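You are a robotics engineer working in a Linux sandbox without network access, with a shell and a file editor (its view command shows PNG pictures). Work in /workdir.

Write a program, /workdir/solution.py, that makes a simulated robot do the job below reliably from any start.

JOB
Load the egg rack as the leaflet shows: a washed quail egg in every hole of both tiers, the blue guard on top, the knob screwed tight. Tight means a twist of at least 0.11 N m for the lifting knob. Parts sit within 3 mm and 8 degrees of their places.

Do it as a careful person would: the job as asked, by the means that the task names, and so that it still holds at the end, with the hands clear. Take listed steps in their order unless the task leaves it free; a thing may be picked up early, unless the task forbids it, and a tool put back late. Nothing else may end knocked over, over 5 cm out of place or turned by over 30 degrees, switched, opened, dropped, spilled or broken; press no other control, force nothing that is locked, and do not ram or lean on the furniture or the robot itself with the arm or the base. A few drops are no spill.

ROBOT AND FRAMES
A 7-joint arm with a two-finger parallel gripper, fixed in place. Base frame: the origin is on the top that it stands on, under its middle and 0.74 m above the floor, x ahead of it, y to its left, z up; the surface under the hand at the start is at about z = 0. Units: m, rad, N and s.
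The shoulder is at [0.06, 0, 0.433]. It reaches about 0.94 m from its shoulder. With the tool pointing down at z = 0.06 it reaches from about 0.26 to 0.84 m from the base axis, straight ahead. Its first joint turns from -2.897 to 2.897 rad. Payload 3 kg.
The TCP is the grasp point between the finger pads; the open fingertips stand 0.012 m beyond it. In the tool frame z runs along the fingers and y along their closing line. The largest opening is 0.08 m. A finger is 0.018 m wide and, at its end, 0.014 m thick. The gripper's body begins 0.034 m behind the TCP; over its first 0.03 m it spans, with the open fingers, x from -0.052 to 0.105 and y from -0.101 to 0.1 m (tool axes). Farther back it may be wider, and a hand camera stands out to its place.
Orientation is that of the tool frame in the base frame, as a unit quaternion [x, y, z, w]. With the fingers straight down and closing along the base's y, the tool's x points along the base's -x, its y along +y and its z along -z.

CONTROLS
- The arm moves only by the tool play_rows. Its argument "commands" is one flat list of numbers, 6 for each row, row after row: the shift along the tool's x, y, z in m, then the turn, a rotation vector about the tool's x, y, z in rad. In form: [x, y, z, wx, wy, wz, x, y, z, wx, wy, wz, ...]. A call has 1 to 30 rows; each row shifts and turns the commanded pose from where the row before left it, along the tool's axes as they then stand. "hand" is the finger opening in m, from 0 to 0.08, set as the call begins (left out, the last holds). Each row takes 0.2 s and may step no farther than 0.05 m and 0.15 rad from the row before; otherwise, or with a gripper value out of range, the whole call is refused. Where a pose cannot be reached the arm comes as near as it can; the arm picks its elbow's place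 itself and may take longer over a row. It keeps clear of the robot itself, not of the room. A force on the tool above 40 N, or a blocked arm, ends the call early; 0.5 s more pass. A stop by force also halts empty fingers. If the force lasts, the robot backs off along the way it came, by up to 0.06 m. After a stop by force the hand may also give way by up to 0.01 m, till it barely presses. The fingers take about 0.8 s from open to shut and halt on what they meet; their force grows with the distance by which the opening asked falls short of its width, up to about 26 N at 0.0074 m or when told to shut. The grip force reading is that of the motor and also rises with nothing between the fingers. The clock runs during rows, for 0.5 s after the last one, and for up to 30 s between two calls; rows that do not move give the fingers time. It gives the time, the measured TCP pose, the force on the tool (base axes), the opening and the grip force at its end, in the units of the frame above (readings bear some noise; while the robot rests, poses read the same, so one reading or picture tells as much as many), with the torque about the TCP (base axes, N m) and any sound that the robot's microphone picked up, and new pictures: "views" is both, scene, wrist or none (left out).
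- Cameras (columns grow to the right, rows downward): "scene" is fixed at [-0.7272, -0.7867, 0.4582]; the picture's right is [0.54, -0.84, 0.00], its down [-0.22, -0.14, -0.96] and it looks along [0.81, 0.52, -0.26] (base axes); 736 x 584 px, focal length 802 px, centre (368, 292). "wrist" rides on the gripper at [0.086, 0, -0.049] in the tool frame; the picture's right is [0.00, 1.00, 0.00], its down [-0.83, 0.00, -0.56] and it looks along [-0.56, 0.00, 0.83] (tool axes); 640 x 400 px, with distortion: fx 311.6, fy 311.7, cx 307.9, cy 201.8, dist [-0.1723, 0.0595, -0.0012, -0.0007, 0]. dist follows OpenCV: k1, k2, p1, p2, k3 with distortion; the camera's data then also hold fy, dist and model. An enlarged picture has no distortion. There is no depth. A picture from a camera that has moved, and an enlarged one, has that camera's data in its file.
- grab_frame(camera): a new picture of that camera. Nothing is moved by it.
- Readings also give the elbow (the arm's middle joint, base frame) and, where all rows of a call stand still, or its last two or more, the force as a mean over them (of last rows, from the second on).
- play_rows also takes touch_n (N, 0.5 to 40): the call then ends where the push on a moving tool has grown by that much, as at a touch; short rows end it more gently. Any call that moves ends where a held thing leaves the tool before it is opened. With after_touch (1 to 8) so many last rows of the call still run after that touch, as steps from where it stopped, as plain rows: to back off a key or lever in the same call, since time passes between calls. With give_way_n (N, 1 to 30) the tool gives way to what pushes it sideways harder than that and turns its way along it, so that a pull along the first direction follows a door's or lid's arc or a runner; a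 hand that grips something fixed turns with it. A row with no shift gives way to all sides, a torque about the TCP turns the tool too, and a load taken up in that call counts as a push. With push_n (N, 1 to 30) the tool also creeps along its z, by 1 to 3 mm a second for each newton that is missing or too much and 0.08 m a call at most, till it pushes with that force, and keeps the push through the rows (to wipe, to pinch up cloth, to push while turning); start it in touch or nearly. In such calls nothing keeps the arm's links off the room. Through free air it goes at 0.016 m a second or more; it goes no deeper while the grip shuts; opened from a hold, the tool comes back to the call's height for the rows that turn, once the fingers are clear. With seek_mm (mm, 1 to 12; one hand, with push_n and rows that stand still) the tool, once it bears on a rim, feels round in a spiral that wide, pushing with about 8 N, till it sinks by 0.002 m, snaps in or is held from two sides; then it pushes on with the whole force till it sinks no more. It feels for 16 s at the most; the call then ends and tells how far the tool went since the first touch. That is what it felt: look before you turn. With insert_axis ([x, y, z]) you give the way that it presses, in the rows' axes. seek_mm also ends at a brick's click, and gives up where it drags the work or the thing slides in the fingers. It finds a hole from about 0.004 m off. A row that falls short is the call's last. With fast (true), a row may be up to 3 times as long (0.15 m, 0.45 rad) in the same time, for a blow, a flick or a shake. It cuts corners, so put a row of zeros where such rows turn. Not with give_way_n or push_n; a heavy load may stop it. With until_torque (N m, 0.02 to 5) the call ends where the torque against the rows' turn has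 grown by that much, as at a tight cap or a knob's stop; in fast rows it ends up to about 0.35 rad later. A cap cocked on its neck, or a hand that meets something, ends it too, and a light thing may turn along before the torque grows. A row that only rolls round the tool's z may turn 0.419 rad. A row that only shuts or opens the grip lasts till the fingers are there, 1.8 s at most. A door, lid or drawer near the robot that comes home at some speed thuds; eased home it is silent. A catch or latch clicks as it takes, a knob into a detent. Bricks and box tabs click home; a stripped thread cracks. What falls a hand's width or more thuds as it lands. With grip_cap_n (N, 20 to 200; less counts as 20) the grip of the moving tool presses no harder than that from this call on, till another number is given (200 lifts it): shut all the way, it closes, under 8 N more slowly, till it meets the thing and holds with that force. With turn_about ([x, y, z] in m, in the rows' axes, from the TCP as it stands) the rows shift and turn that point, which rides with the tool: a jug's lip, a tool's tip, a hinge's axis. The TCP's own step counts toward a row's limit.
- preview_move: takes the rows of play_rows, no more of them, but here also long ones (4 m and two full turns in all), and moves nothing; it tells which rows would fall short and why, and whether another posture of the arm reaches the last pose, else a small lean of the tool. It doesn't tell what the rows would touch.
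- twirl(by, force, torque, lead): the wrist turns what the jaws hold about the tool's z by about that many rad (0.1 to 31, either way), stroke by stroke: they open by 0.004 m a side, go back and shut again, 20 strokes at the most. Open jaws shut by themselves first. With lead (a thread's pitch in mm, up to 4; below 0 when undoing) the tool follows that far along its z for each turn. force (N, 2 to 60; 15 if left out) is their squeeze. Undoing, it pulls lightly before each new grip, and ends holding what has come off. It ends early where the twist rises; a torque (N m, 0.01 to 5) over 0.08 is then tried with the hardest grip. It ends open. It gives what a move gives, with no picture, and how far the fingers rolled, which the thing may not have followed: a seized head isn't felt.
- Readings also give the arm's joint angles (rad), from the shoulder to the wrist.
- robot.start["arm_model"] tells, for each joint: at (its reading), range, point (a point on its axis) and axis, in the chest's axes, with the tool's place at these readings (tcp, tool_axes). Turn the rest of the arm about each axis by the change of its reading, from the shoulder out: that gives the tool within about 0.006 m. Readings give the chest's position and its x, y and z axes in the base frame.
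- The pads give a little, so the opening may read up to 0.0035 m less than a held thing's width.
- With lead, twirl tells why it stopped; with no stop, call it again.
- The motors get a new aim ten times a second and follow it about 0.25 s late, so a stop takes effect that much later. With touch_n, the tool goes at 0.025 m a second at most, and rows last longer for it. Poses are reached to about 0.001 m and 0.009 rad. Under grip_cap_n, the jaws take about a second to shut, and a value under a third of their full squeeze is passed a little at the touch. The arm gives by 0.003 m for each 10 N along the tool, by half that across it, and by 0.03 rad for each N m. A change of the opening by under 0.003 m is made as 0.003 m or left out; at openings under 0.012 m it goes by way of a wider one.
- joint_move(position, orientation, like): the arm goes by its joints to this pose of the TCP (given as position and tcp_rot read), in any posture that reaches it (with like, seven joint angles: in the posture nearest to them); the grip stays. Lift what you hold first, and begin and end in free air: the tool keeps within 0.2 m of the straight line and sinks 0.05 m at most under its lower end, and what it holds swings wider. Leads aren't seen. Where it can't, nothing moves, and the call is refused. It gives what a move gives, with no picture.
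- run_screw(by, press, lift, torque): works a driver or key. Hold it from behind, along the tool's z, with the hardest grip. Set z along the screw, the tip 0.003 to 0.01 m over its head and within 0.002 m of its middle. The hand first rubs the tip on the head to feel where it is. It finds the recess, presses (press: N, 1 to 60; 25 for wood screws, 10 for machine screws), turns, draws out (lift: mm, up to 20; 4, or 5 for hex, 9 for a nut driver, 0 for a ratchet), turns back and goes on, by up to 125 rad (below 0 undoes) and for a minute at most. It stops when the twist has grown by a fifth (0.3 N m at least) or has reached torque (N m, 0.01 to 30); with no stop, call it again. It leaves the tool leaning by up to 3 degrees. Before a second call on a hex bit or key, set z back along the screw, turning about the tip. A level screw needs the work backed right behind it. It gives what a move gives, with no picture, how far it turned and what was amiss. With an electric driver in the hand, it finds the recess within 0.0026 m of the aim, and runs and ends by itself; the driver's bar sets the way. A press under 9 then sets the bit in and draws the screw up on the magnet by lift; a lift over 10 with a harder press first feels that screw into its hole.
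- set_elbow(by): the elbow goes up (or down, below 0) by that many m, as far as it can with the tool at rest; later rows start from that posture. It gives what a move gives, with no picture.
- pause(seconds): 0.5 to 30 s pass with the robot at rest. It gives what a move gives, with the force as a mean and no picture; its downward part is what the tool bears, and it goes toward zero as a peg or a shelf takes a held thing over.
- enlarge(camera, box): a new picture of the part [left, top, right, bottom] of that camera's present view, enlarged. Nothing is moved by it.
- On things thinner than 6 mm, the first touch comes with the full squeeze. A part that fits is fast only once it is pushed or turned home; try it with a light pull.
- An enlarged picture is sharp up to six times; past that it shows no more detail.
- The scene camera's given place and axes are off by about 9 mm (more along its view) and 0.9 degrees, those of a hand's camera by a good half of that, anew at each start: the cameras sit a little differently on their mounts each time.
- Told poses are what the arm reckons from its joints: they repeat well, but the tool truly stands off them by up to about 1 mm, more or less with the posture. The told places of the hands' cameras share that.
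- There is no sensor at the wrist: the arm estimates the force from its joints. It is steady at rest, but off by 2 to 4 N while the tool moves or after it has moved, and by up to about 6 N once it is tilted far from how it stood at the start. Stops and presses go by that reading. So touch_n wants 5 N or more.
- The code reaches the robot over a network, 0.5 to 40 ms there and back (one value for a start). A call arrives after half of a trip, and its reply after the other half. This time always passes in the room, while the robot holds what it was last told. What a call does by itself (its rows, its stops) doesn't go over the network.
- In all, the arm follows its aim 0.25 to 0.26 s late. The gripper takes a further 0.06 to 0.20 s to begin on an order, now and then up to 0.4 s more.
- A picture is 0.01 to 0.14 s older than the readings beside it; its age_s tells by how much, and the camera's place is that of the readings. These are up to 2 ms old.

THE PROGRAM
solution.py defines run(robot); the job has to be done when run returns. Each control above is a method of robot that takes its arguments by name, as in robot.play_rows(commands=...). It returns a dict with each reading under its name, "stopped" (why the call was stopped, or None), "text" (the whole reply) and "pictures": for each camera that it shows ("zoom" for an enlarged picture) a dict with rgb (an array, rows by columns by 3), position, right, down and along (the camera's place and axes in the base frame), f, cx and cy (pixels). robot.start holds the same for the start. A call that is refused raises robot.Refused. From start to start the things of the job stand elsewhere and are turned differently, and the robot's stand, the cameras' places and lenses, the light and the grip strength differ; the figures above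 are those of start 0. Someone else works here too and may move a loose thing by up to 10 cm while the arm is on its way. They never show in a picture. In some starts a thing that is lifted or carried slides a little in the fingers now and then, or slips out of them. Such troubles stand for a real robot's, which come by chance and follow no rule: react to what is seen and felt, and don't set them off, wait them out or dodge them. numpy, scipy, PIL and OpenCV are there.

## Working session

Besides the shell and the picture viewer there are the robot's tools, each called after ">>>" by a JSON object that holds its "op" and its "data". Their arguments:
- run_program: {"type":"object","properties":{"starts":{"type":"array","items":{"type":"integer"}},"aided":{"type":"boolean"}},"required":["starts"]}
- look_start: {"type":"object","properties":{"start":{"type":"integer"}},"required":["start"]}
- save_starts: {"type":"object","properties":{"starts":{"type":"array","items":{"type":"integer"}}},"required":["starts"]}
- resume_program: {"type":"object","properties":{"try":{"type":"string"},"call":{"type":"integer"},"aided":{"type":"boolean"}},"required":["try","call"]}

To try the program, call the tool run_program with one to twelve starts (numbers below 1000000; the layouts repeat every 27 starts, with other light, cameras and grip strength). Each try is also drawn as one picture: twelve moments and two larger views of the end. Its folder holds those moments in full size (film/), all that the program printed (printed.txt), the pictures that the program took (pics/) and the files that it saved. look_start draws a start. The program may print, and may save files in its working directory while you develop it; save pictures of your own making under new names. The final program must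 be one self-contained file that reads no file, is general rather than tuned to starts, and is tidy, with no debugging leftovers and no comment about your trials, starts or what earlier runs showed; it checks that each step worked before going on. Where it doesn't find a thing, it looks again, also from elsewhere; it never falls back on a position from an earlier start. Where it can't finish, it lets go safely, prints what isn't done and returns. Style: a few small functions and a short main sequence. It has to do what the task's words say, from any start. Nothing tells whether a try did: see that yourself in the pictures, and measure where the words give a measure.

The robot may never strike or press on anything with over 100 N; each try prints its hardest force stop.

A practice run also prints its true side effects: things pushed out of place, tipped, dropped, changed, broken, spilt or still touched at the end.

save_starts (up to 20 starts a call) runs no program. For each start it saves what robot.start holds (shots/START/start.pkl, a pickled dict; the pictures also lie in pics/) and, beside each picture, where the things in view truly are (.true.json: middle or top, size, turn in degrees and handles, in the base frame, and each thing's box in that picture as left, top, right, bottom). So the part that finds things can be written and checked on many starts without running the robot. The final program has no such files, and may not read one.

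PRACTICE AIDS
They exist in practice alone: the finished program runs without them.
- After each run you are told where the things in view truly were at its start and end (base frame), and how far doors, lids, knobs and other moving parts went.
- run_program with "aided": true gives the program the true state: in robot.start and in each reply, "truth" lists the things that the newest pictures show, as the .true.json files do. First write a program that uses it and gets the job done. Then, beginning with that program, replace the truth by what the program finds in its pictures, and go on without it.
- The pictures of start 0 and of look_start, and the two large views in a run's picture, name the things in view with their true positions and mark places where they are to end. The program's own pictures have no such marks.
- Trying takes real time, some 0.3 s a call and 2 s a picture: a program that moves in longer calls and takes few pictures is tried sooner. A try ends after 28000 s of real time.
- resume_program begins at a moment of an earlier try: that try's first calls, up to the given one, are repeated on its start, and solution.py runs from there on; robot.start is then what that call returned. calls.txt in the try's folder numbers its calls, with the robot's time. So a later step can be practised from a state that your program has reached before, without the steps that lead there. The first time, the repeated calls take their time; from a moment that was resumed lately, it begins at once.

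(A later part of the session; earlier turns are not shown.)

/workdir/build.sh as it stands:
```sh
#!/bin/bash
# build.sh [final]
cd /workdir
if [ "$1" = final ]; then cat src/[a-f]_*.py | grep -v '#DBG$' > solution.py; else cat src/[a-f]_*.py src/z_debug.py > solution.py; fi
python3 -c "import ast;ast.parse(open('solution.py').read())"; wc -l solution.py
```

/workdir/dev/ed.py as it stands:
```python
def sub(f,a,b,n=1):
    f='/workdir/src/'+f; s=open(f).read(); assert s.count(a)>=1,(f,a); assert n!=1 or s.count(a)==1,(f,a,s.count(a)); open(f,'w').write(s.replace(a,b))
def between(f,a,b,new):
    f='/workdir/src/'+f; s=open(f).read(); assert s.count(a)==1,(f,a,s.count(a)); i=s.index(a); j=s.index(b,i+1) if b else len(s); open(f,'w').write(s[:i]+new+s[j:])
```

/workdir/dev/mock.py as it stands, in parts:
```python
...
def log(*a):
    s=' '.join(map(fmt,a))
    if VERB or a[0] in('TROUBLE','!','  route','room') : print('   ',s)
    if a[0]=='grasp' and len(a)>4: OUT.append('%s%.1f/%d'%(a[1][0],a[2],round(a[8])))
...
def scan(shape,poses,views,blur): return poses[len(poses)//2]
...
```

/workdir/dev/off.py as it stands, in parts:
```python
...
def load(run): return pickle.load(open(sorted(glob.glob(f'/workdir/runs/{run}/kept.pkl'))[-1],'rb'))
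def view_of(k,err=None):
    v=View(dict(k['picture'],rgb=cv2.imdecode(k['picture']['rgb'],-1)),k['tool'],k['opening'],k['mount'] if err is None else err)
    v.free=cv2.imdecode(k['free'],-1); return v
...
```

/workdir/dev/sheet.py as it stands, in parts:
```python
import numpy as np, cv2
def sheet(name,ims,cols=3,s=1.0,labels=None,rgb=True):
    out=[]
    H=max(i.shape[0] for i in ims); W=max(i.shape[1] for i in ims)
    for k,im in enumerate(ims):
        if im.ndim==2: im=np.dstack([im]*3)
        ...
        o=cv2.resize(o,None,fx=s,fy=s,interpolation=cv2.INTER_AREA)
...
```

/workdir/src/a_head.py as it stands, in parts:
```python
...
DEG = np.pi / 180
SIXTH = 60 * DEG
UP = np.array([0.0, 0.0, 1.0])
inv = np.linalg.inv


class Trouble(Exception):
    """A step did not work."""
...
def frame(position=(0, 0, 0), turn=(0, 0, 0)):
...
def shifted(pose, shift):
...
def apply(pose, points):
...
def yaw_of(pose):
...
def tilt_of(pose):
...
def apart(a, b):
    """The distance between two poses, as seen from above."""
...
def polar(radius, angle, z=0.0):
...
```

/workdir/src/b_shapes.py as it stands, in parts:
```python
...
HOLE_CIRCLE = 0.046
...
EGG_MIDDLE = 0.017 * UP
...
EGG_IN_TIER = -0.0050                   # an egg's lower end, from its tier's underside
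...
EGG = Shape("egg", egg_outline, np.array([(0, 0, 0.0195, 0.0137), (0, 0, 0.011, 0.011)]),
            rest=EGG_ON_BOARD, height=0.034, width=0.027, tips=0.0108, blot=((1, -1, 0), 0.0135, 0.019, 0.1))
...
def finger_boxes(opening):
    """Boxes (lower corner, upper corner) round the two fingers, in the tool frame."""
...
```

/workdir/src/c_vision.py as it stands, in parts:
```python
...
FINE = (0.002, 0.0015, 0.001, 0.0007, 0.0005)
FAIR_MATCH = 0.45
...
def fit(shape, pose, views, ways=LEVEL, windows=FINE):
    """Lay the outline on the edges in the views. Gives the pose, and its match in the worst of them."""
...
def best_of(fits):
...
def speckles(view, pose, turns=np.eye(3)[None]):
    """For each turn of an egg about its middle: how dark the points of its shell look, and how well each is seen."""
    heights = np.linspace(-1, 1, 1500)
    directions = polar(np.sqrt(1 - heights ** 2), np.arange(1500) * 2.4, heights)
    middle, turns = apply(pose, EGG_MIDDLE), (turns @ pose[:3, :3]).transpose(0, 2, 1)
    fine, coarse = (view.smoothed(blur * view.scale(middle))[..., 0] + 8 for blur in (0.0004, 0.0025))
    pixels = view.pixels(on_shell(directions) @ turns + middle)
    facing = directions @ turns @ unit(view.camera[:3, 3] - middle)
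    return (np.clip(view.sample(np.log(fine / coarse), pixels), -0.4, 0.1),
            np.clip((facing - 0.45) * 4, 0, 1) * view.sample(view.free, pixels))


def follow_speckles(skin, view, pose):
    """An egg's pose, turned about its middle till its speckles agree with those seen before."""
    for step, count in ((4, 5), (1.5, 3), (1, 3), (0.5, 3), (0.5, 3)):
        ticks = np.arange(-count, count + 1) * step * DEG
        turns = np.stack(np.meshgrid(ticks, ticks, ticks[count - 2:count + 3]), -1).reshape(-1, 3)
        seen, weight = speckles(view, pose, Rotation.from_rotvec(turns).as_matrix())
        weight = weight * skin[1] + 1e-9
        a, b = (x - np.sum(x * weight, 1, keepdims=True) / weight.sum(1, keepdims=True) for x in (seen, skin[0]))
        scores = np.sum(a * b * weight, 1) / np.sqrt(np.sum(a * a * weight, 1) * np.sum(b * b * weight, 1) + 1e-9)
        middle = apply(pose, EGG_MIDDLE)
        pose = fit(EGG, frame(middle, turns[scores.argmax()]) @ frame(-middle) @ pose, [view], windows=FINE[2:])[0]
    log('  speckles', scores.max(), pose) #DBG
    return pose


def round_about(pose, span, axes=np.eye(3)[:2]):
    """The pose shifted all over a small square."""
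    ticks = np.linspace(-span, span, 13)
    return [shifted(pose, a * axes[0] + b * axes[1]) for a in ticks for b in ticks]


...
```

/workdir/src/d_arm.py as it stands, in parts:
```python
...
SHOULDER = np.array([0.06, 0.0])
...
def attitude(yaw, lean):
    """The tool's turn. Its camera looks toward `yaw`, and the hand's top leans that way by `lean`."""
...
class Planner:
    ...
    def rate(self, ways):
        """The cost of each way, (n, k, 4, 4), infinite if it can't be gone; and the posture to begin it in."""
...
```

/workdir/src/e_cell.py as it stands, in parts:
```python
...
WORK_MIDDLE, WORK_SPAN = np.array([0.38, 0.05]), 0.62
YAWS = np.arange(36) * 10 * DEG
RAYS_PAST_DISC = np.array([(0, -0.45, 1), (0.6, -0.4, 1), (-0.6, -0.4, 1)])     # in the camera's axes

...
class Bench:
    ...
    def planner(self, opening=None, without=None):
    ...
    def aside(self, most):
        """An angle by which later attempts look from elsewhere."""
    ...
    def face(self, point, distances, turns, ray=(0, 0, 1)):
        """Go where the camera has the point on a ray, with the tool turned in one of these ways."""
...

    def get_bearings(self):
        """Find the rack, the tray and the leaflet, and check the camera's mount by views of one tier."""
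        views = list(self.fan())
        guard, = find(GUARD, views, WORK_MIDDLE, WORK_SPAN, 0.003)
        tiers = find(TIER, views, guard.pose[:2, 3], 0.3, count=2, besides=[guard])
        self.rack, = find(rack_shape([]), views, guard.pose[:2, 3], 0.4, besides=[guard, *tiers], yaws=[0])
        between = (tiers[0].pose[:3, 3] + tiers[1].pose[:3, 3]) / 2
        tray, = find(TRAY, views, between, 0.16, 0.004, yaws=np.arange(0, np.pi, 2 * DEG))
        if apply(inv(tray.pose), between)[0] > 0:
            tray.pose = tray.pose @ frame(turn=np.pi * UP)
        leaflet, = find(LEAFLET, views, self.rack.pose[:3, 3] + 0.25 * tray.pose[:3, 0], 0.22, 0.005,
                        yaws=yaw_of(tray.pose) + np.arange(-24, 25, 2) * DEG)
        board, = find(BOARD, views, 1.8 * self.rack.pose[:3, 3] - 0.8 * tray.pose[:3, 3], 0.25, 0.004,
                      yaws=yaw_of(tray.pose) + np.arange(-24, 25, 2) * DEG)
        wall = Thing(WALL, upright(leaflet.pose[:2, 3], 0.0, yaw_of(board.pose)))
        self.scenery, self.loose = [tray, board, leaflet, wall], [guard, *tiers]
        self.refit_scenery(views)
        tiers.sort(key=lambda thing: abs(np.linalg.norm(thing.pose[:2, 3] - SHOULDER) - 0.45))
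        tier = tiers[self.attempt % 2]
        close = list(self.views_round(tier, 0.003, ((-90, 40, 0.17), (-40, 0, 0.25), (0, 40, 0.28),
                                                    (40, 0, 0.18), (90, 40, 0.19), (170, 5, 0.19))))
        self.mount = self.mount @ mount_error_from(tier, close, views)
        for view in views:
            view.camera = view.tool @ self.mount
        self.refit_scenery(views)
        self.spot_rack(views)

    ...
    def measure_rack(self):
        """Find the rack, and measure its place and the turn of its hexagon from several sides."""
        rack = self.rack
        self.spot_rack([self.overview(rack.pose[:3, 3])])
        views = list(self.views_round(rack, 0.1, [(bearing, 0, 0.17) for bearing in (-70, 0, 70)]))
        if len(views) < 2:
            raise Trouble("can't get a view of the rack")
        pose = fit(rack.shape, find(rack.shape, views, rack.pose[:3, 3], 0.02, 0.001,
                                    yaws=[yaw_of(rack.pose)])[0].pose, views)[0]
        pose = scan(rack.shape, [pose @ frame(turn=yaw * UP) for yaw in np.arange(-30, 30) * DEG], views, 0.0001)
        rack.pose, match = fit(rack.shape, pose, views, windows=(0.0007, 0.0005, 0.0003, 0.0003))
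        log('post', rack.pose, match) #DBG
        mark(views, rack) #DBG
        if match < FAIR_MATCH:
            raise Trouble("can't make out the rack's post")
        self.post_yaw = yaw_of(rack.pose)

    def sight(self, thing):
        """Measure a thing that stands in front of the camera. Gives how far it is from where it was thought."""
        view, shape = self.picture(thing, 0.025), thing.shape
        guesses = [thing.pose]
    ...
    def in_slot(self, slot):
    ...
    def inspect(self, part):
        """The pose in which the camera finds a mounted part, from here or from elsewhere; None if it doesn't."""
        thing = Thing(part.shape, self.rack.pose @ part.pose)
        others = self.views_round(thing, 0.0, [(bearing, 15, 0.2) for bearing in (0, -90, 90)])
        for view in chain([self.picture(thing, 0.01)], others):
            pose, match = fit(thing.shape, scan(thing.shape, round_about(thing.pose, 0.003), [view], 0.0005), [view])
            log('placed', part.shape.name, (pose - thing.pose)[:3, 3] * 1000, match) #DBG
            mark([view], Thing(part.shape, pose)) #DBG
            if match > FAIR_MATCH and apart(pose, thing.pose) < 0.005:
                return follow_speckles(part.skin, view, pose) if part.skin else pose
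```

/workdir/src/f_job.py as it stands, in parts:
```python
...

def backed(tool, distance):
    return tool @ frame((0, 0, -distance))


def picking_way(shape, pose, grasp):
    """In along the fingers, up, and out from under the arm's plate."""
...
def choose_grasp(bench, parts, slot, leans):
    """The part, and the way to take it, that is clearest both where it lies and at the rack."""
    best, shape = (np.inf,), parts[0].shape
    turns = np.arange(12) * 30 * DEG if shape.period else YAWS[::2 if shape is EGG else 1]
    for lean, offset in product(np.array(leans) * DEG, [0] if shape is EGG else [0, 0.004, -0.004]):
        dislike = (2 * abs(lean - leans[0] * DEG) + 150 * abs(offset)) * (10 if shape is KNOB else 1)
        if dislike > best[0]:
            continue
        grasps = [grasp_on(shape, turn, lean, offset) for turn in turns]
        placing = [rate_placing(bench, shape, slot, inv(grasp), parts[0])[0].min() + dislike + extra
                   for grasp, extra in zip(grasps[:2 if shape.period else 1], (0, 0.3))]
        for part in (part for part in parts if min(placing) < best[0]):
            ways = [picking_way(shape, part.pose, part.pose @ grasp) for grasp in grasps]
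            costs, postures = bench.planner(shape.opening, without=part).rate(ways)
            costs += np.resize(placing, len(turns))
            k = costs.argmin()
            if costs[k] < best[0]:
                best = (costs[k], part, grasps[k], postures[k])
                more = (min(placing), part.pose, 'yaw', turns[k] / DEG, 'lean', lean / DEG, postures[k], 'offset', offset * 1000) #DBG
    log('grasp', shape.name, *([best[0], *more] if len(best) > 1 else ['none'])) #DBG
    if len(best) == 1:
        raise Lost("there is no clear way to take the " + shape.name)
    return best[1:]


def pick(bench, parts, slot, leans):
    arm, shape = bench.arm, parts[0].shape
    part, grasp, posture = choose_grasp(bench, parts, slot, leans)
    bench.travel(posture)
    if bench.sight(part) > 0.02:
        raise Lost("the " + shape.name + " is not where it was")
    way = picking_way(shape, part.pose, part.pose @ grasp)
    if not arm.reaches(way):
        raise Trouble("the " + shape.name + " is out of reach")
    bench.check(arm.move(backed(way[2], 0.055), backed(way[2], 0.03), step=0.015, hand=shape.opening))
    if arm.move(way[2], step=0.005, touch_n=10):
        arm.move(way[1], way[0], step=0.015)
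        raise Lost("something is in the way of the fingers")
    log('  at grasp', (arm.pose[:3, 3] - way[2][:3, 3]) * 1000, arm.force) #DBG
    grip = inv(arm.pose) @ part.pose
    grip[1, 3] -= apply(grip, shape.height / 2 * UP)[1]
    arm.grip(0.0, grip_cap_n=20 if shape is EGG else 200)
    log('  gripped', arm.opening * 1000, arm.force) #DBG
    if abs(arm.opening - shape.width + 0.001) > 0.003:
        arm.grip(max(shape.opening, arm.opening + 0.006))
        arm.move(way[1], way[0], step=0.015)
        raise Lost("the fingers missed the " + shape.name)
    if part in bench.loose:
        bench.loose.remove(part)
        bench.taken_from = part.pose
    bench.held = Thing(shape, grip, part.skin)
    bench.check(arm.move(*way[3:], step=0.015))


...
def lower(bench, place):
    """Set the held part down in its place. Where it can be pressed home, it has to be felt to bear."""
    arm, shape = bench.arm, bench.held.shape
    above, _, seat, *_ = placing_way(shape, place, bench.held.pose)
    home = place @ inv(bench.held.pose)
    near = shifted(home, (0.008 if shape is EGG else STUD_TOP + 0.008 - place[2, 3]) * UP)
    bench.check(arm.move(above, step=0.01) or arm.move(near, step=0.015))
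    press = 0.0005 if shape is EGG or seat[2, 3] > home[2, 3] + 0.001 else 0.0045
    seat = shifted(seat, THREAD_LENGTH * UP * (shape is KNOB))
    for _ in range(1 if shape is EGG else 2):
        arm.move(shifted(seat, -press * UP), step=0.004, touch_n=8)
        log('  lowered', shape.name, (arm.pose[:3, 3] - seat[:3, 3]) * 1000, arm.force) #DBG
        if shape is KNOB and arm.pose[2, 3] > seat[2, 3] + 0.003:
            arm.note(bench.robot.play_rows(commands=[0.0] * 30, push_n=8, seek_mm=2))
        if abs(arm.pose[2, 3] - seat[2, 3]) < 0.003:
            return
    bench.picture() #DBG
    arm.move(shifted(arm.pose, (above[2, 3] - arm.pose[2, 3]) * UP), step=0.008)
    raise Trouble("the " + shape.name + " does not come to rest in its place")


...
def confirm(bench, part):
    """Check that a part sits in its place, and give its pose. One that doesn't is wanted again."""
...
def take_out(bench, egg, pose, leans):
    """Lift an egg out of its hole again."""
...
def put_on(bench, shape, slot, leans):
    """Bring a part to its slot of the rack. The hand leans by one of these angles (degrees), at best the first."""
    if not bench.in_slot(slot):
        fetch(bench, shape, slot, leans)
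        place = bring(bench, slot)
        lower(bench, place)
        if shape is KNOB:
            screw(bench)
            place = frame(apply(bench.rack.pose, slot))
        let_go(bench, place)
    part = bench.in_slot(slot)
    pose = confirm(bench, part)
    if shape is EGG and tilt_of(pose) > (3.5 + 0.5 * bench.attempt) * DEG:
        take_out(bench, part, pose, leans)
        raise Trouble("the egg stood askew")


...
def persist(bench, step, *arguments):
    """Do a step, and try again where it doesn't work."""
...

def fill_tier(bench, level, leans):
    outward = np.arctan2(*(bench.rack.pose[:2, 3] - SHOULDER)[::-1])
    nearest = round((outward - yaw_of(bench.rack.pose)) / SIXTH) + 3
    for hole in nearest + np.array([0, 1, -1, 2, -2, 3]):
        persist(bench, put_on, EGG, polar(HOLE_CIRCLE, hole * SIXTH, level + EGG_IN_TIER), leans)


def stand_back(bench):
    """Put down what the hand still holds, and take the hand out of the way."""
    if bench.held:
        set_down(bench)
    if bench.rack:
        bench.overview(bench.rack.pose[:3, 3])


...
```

```bash
cd /workdir && cp -r src src_021 && python3 - <<'EOF'
exec(open('/workdir/dev/ed.py').read())
sub('c_vision.py','np.clip((facing - 0.45) * 4, 0, 1)','np.clip((facing - 0.6) * 4, 0, 1)')
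between('c_vision.py','def follow_speckles','def round_about','''def turned_egg(pose, turn):
    middle = apply(pose, EGG_MIDDLE)
    return frame(middle, turn) @ frame(-middle) @ pose


def track_speckles(skin, view, pose):
    """An egg's pose, turned till its speckles agree with those seen before; and how well they do, 1 at best."""
    for step, count in ((4, 5), (1.5, 3), (1, 3), (0.5, 3), (0.5, 3)):
        ticks = np.arange(-count, count + 1) * step * DEG
        turns = np.array(list(product(ticks, ticks, ticks[count - 1:count + 2] / 2)))
        seen, weight = speckles(view, pose, Rotation.from_rotvec(turns).as_matrix())
        weight = weight * skin[1] + 1e-9
        a, b = (x - np.sum(x * weight, 1, keepdims=True) / weight.sum(1, keepdims=True) for x in (seen, skin[0]))
        scores = np.sum(a * b * weight, 1) / np.sqrt(np.sum(a * a * weight, 1) * np.sum(b * b * weight, 1) + 1e-9)
        scores *= np.minimum(1, weight.sum(1) / 70)
        pose = fit(EGG, turned_egg(pose, turns[scores.argmax()]), [view], windows=FINE[1 + (step < 4):])[0]
    return pose, scores.max()


def follow_speckles(skin, view, pose):
    """An egg's pose as its speckles show it, or None. One that leans far is tracked from other beginnings."""
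    found, score = track_speckles(skin, view, pose)
    if score < 0.65:
        tries = [track_speckles(skin, view, fit(EGG, turned_egg(pose, turn), [view])[0])
                 for turn in polar(35 * DEG, YAWS[::4])]
        log('  far speckles', score, *best_of(tries)) #DBG
        found, score = best_of([(found, score)] + [result for result in tries if result[1] > 0.85])
    log('  speckles', score, found) #DBG
    return found if score > 0.5 else None


''')
sub('a_head.py','UP = np.array([0.0, 0.0, 1.0])\n','UP = np.array([0.0, 0.0, 1.0])\nYAWS = np.arange(36) * 10 * DEG\n')
sub('e_cell.py','YAWS = np.arange(36) * 10 * DEG\n','')
sub('e_cell.py','''        if match < FAIR_MATCH:
            return np.inf
        if thing.skin:
            pose = follow_speckles(thing.skin, view, pose)
        elif shape is EGG:
            thing.skin = speckles(view, pose)
''','''        if match > FAIR_MATCH and thing.skin:
            pose = follow_speckles(thing.skin, view, pose)
        if match < FAIR_MATCH or pose is None:
            return np.inf
        if shape is EGG and not thing.skin:
            thing.skin = speckles(view, pose)
''')
sub('e_cell.py','''            if match > FAIR_MATCH and apart(pose, thing.pose) < 0.005:
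                return follow_speckles(part.skin, view, pose) if part.skin else pose''','''            if match > FAIR_MATCH and apart(pose, thing.pose) < 0.005:
                pose = follow_speckles(part.skin, view, pose) if part.skin else pose
                if pose is not None:
                    return pose''')
sub('e_cell.py','[(bearing, 15, 0.2) for bearing in (0, -90, 90)]','[(bearing, 22, 0.2) for bearing in (0, -90, 90)]')
sub('e_cell.py','''    def get_bearings(self):''','''    def look_down(self, point):
        """Hold the camera right over a point."""
        outward = np.arctan2(*(point[:2] - SHOULDER)[::-1]) + self.aside(40) * DEG
        self.face(point, (0.24, 0.29), [attitude(outward + off * DEG, 34 * DEG) for off in (-30, 0, 30)])

    def get_bearings(self):''')
sub('f_job.py','''def backed(tool, distance):''','''def raised_for(part, grasp):
    """How far the hand has to stay above its grasp of a leaning part, lest a fingertip touch what that stands on."""
    tips = np.array(list(product(*finger_boxes(part.shape.opening)[0].T)))
    lowest = apply(part.pose @ grasp, np.vstack([tips, tips * [1, -1, 1]]))[:, 2].min()
    return max(0.0, part.pose[2, 3] + part.shape.tips - 0.001 - lowest)


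def backed(tool, distance):''')
sub('f_job.py','''            ways = [picking_way(shape, part.pose, part.pose @ grasp) for grasp in grasps]
            costs, postures = bench.planner(shape.opening, without=part).rate(ways)
            costs += np.resize(placing, len(turns))
''','''            lifts = np.array([raised_for(part, grasp) for grasp in grasps])
            ways = [picking_way(shape, part.pose, shifted(part.pose @ grasp, lift * UP))
                    for grasp, lift in zip(grasps, lifts)]
            costs, postures = bench.planner(shape.opening, without=part).rate(ways)
            costs += np.resize(placing, len(turns)) + 150 * lifts
''')
sub('f_job.py','''    way = picking_way(shape, part.pose, part.pose @ grasp)
''','''    way = picking_way(shape, part.pose, shifted(part.pose @ grasp, raised_for(part, grasp) * UP))
    log('  raised', raised_for(part, grasp) * 1000) if raised_for(part, grasp) else 0 #DBG
''')
sub('f_job.py','''        if abs(arm.pose[2, 3] - seat[2, 3]) < 0.003:''','''        if -0.003 < arm.pose[2, 3] - seat[2, 3] < (0.0015 if shape is EGG and bench.attempt < 2 else 0.003):''')
sub('f_job.py','''    part = bench.in_slot(slot)
    pose = confirm(bench, part)
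    if shape is EGG and tilt_of(pose) > (3.5 + 0.5 * bench.attempt) * DEG:
        take_out(bench, part, pose, leans)
        raise Trouble("the egg stood askew")
''','''    return confirm(bench, bench.in_slot(slot))


def stand_egg(bench, slot, leans, limit):
    """Have an egg in a hole, askew by no more than the limit (degrees); later attempts allow a little more."""
    if bench.in_slot(slot):
        bench.look_down(apply(bench.rack.pose, slot[2] * UP))
    pose = put_on(bench, EGG, slot, leans)
    if tilt_of(pose) > (limit + 0.5 * bench.attempt) * DEG:
        take_out(bench, bench.in_slot(slot), pose, leans)
        raise Trouble("the egg stood askew")
''')
between('f_job.py','def fill_tier','def stand_back','''def fill_tier(bench, level, leans):
    """Stand an egg in each hole, the nearest first. A second round rights any that has been shaken askew."""
    outward = np.arctan2(*(bench.rack.pose[:2, 3] - SHOULDER)[::-1])
    holes = round((outward - yaw_of(bench.rack.pose)) / SIXTH) + np.array([3, 4, 2, 5, 1, 0])
    for limit, slot in product((3.5, 4.5), polar(HOLE_CIRCLE, holes * SIXTH, level + EGG_IN_TIER)):
        persist(bench, stand_egg, slot, leans, limit)


''')
EOF
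./build.sh && cat dev/mock.py | head -120
```

```text
1499 solution.py
# mock.py RUN... : control flow and planning on a kinematic robot, vision stubbed by the run's logged stock
exec(open('/workdir/dev/off.py').read())
import re,os
VERB=os.environ.get('V')
def log(*a):
    s=' '.join(map(fmt,a))
    if VERB or a[0] in('TROUBLE','!','  route','room') : print('   ',s)
    if a[0]=='grasp' and len(a)>4: OUT.append('%s%.1f/%d'%(a[1][0],a[2],round(a[8])))
def keep(*a): pass
class Mock:
    class Refused(Exception): pass
    def __init__(s,run):
        s.start=load(run)['start']; s.m=Arm(Fake(s.start)); s.q=s.m.joints; s.w=0.08; s.held=None; s.calls=0; s.things=[]; seen={}
        for l in open(f'/workdir/runs/{run}/log.txt'):
            g=re.match(r' *(\d+) +(scenery|stock|search) ([a-z ]+?) (?:[\d.]+ )?\((\S+) (\S+) (\S+) y(\S+)',l)
            if not g: continue
            p=upright((float(g[4])/1e3,float(g[5])/1e3),float(g[6])/1e3,float(g[7])*DEG)
            if g[2]=='scenery' or g[3]=='rack' and 'rack' not in seen: seen[g[3]]=p
            if g[2]=='stock' and len(s.things)<17: s.things.append([g[3],p])
        s.things+=[[k,v] for k,v in seen.items()]
    def tool(s): return s.m.forward(s.q[None])[0][0]
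    def reply(s,stopped=None,text=''):
        s.calls+=1; T=s.tool(); pic=s.start['pictures']['wrist']
        if s.held: s.held[0][1]=T@s.held[1]
        return {'position':T[:3,3],'tcp_rot':Rotation.from_matrix(T[:3,:3]).as_quat(),'joint angles':s.q,'grip_width':s.w,'wrist_force':[0,0,0],'ft_torque':[0,0,0],'stopped':stopped,'text':text,'pictures':{'wrist':pic,'zoom':pic}}
    def follow(s,commands):
        T,q,ok=s.tool(),s.q,True
        for r in np.reshape(commands,(-1,6)):
            T=T@frame(r[:3],r[3:]); j,a=s.m.inverse(T[None],q[None],7,0.2); q=j[0]; ok=ok and a[0]
        return q,ok
    def play_rows(s,commands,hand=None,**k):
        if hand==0:
            near=[t for t in s.things if t[0] in('egg','tier','guard','spacer','knob') and np.linalg.norm(apply(t[1],SH[t[0]].height*.7*UP)-s.tool()[:3,3])<0.02]
            near=near or [t for t in s.things if t[0]=='rack' and np.linalg.norm(apply(t[1],0.055*UP)-s.tool()[:3,3])<0.02]
            s.w=(0.01 if near[0][0]=='rack' else SH[near[0][0]].width-0.001) if near else 0
            if near: s.held=(near[0],inv(s.tool())@near[0][1])
        elif hand is not None: s.w=hand; s.held=None
        s.q,ok=s.follow(commands)
        if not ok: log('!','row falls short')
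        if s.held and s.held[0][0]!='egg' and k.get('touch_n')==8 and min(abs((s.tool()@s.held[1])[2,3]+0.0045-z) for z in(.024,.057,.073,.106,.1273))<0.001:
            s.q=s.m.inverse(shifted(s.tool(),0.0043*UP)[None],s.q[None],8,0)[0][0]
        return s.reply()
    def preview_move(s,commands): return s.reply(text='' if s.follow(commands)[1] else 'would fall short')
    def joint_move(s,position,orientation,like): s.q=np.array(like); return s.reply()
    def pause(s,**k): return s.reply()
    enlarge=grab_frame=pause
    def twirl(s,**k):
        s.q=s.m.inverse(upright(s.tool()[:2,3],0.142,0)[None]@frame(-s.tool()[:3,3])@s.tool(),s.q[None],8,0)[0][0]; s.w=0.042; s.reply(); s.held=None
        return dict(s.reply(stopped='the torque asked for',text=''),**{'fingers rolled':36})
def search(shape,views,middle,span,cell,count=1,yaws=None,taken=()):
    out=[p.copy() for n,p in R.things if n==shape.name and abs(p[:2,3]-middle[:2]).max()<=span and abs(p[2,3]-shape.rest)<0.006 and all(np.linalg.norm(p[:2,3]-xy)>r for xy,r in taken)]
    return sorted(out,key=lambda p:np.linalg.norm(p[:2,3]-middle[:2]))[:count]
def fit(shape,pose,views,ways=None,windows=None): return pose,1.0
def scan(shape,poses,views,blur): return poses[len(poses)//2]
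def follow_speckles(skin,view,pose): return pose
def speckles(*a): return (1,)
def mount_error_from(*a): return np.eye(4)
if os.path.exists('/workdir/dev/mock_extra.py'): exec(open('/workdir/dev/mock_extra.py').read())
for r in sys.argv[1:]:
    R=Mock(r); OUT=[]; t0=time.time()
    try: real_run(R)
    except Exception: print(traceback.format_exc()[-500:])
    print(r,'calls',R.calls,'%.0fs'%(time.time()-t0),' '.join(OUT),flush=True)
```

```bash
cd /workdir && cat > /tmp/c.py <<'EOF'
exec(open('/workdir/dev/off.py').read())
def log(*a):
    if 'far' in a[0]: print(name[-2:],i,'true',t,*map(fmt,a))
R=[]
for name,i,m,a,b,t in pickle.load(open('/workdir/dev/skincases.pkl','rb')):
    va=view_of(a,m); p=a['marks'][0][1]; pa=fit(EGG,scan(EGG,round_about(p,0.004),[va],0.0005),[va])[0]
    vb=view_of(b,m); p=b['marks'][0][1]; pb,mt=fit(EGG,scan(EGG,round_about(p,0.003),[vb],0.0005),[vb])
    q=follow_speckles(speckles(va,pa),vb,pb)
    e=None if q is None else round(tilt_of(q)/DEG,1)
    if e is None or abs(e-t)>2.3: print(name[-2:],i,t,e)
    if e is not None and t<25: R.append(e-t)
print(np.mean(R),np.sqrt(np.mean(np.square(R))))
EOF
export OMP_NUM_THREADS=1; python3 /tmp/c.py & python3 dev/mock.py 021_start29 021_start42 2>&1 | tail -12; wait
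```

```text
    room (321.5 129.5 0.0 y0.0 t0.0) [34.47 6.08 0.00] 0.20 [0.72 0.52 -0.05 2.34 -0.27 1.05 -0.14]
The rack is loaded and its knob is tight.
021_start29 calls 570 25s t0.8/45 e1.4/10 e1.4/20 e1.0/10 e0.9/10 e0.9/10 e1.5/10 s2.1/15 t0.5/45 e1.9/10 e1.9/20 e1.5/20 e1.5/10 e1.3/10 e2.4/20 g1.1/0 k0.8/0
    room (320.5 -140.5 0.0 y0.0 t0.0) [35.00 0.00 0.00] 0.13 [0.13 0.39 -0.15 2.64 -0.93 0.80 -0.17]
The rack is loaded and its knob is tight.
021_start42 calls 572 24s t0.8/45 e1.4/20 e1.0/10 e1.3/20 e0.9/10 e0.9/10 e1.5/10 s2.1/15 t0.4/45 e1.8/20 e1.6/10 e1.9/20 e1.4/10 e1.6/10 e2.1/0 g1.0/0 k0.7/0
29 108 true 44   far speckles 0.61 (321.9 133.2 71.9 y168.4 t39.7) 0.77
29 108 44 33.6
29 113 true 80   far speckles 0.23 (306.0 116.8 72.8 y110.3 t44.3) 0.60
29 113 80 None
29 129 92 4.1
32 92 3 5.5
42 121 8 5.6
46 100 5 2.1
46 108 true 1   far speckles 0.61 (325.8 367.6 68.4 y93.0 t11.9) 0.74
48 62 true 3   far speckles 0.64 (291.7 301.8 68.0 y167.5 t3.4) 0.64
51 103 1 4.5
0.249746192893401 0.9713144581698279
```

```bash
cd /workdir && python3 - <<'EOF'
exec(open('/workdir/dev/ed.py').read())
between('c_vision.py','def turned_egg','def round_about','''def follow_speckles(skin, view, pose):
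    """An egg's pose, turned about its middle till its speckles agree with those seen before; None if they don't."""
    for step, count in ((4, 7), (2, 3), (1, 3), (0.5, 3), (0.5, 3)):
        ticks = np.arange(-count, count + 1) * step * DEG
        turns = np.array(list(product(ticks, ticks, ticks[count - 1:count + 2] / 2)))
        seen, weight = speckles(view, pose, Rotation.from_rotvec(turns).as_matrix())
        weight = weight * skin[1] + 1e-9
        a, b = (x - np.sum(x * weight, 1, keepdims=True) / weight.sum(1, keepdims=True) for x in (seen, skin[0]))
        scores = np.sum(a * b * weight, 1) / np.sqrt(np.sum(a * a * weight, 1) * np.sum(b * b * weight, 1) + 1e-9)
        scores *= np.minimum(1, weight.sum(1) / 100)
        middle = apply(pose, EGG_MIDDLE)
        pose = frame(middle, turns[scores.argmax()]) @ frame(-middle) @ pose
        pose = fit(EGG, pose, [view], windows=FINE[1 if step > 2 else 2:])[0]
    log('  speckles', scores.max(), pose) #DBG
    return pose if scores.max() > 0.5 else None


''')
EOF
./build.sh; export OMP_NUM_THREADS=1; python3 /tmp/c.py
```

```text
1485 solution.py
29 113 80 44.2
29 129 92 4.1
32 92 3 5.5
42 121 8 5.4
46 100 5 2.1
51 103 1 4.5
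0.25279187817258886 0.983519010833065
```

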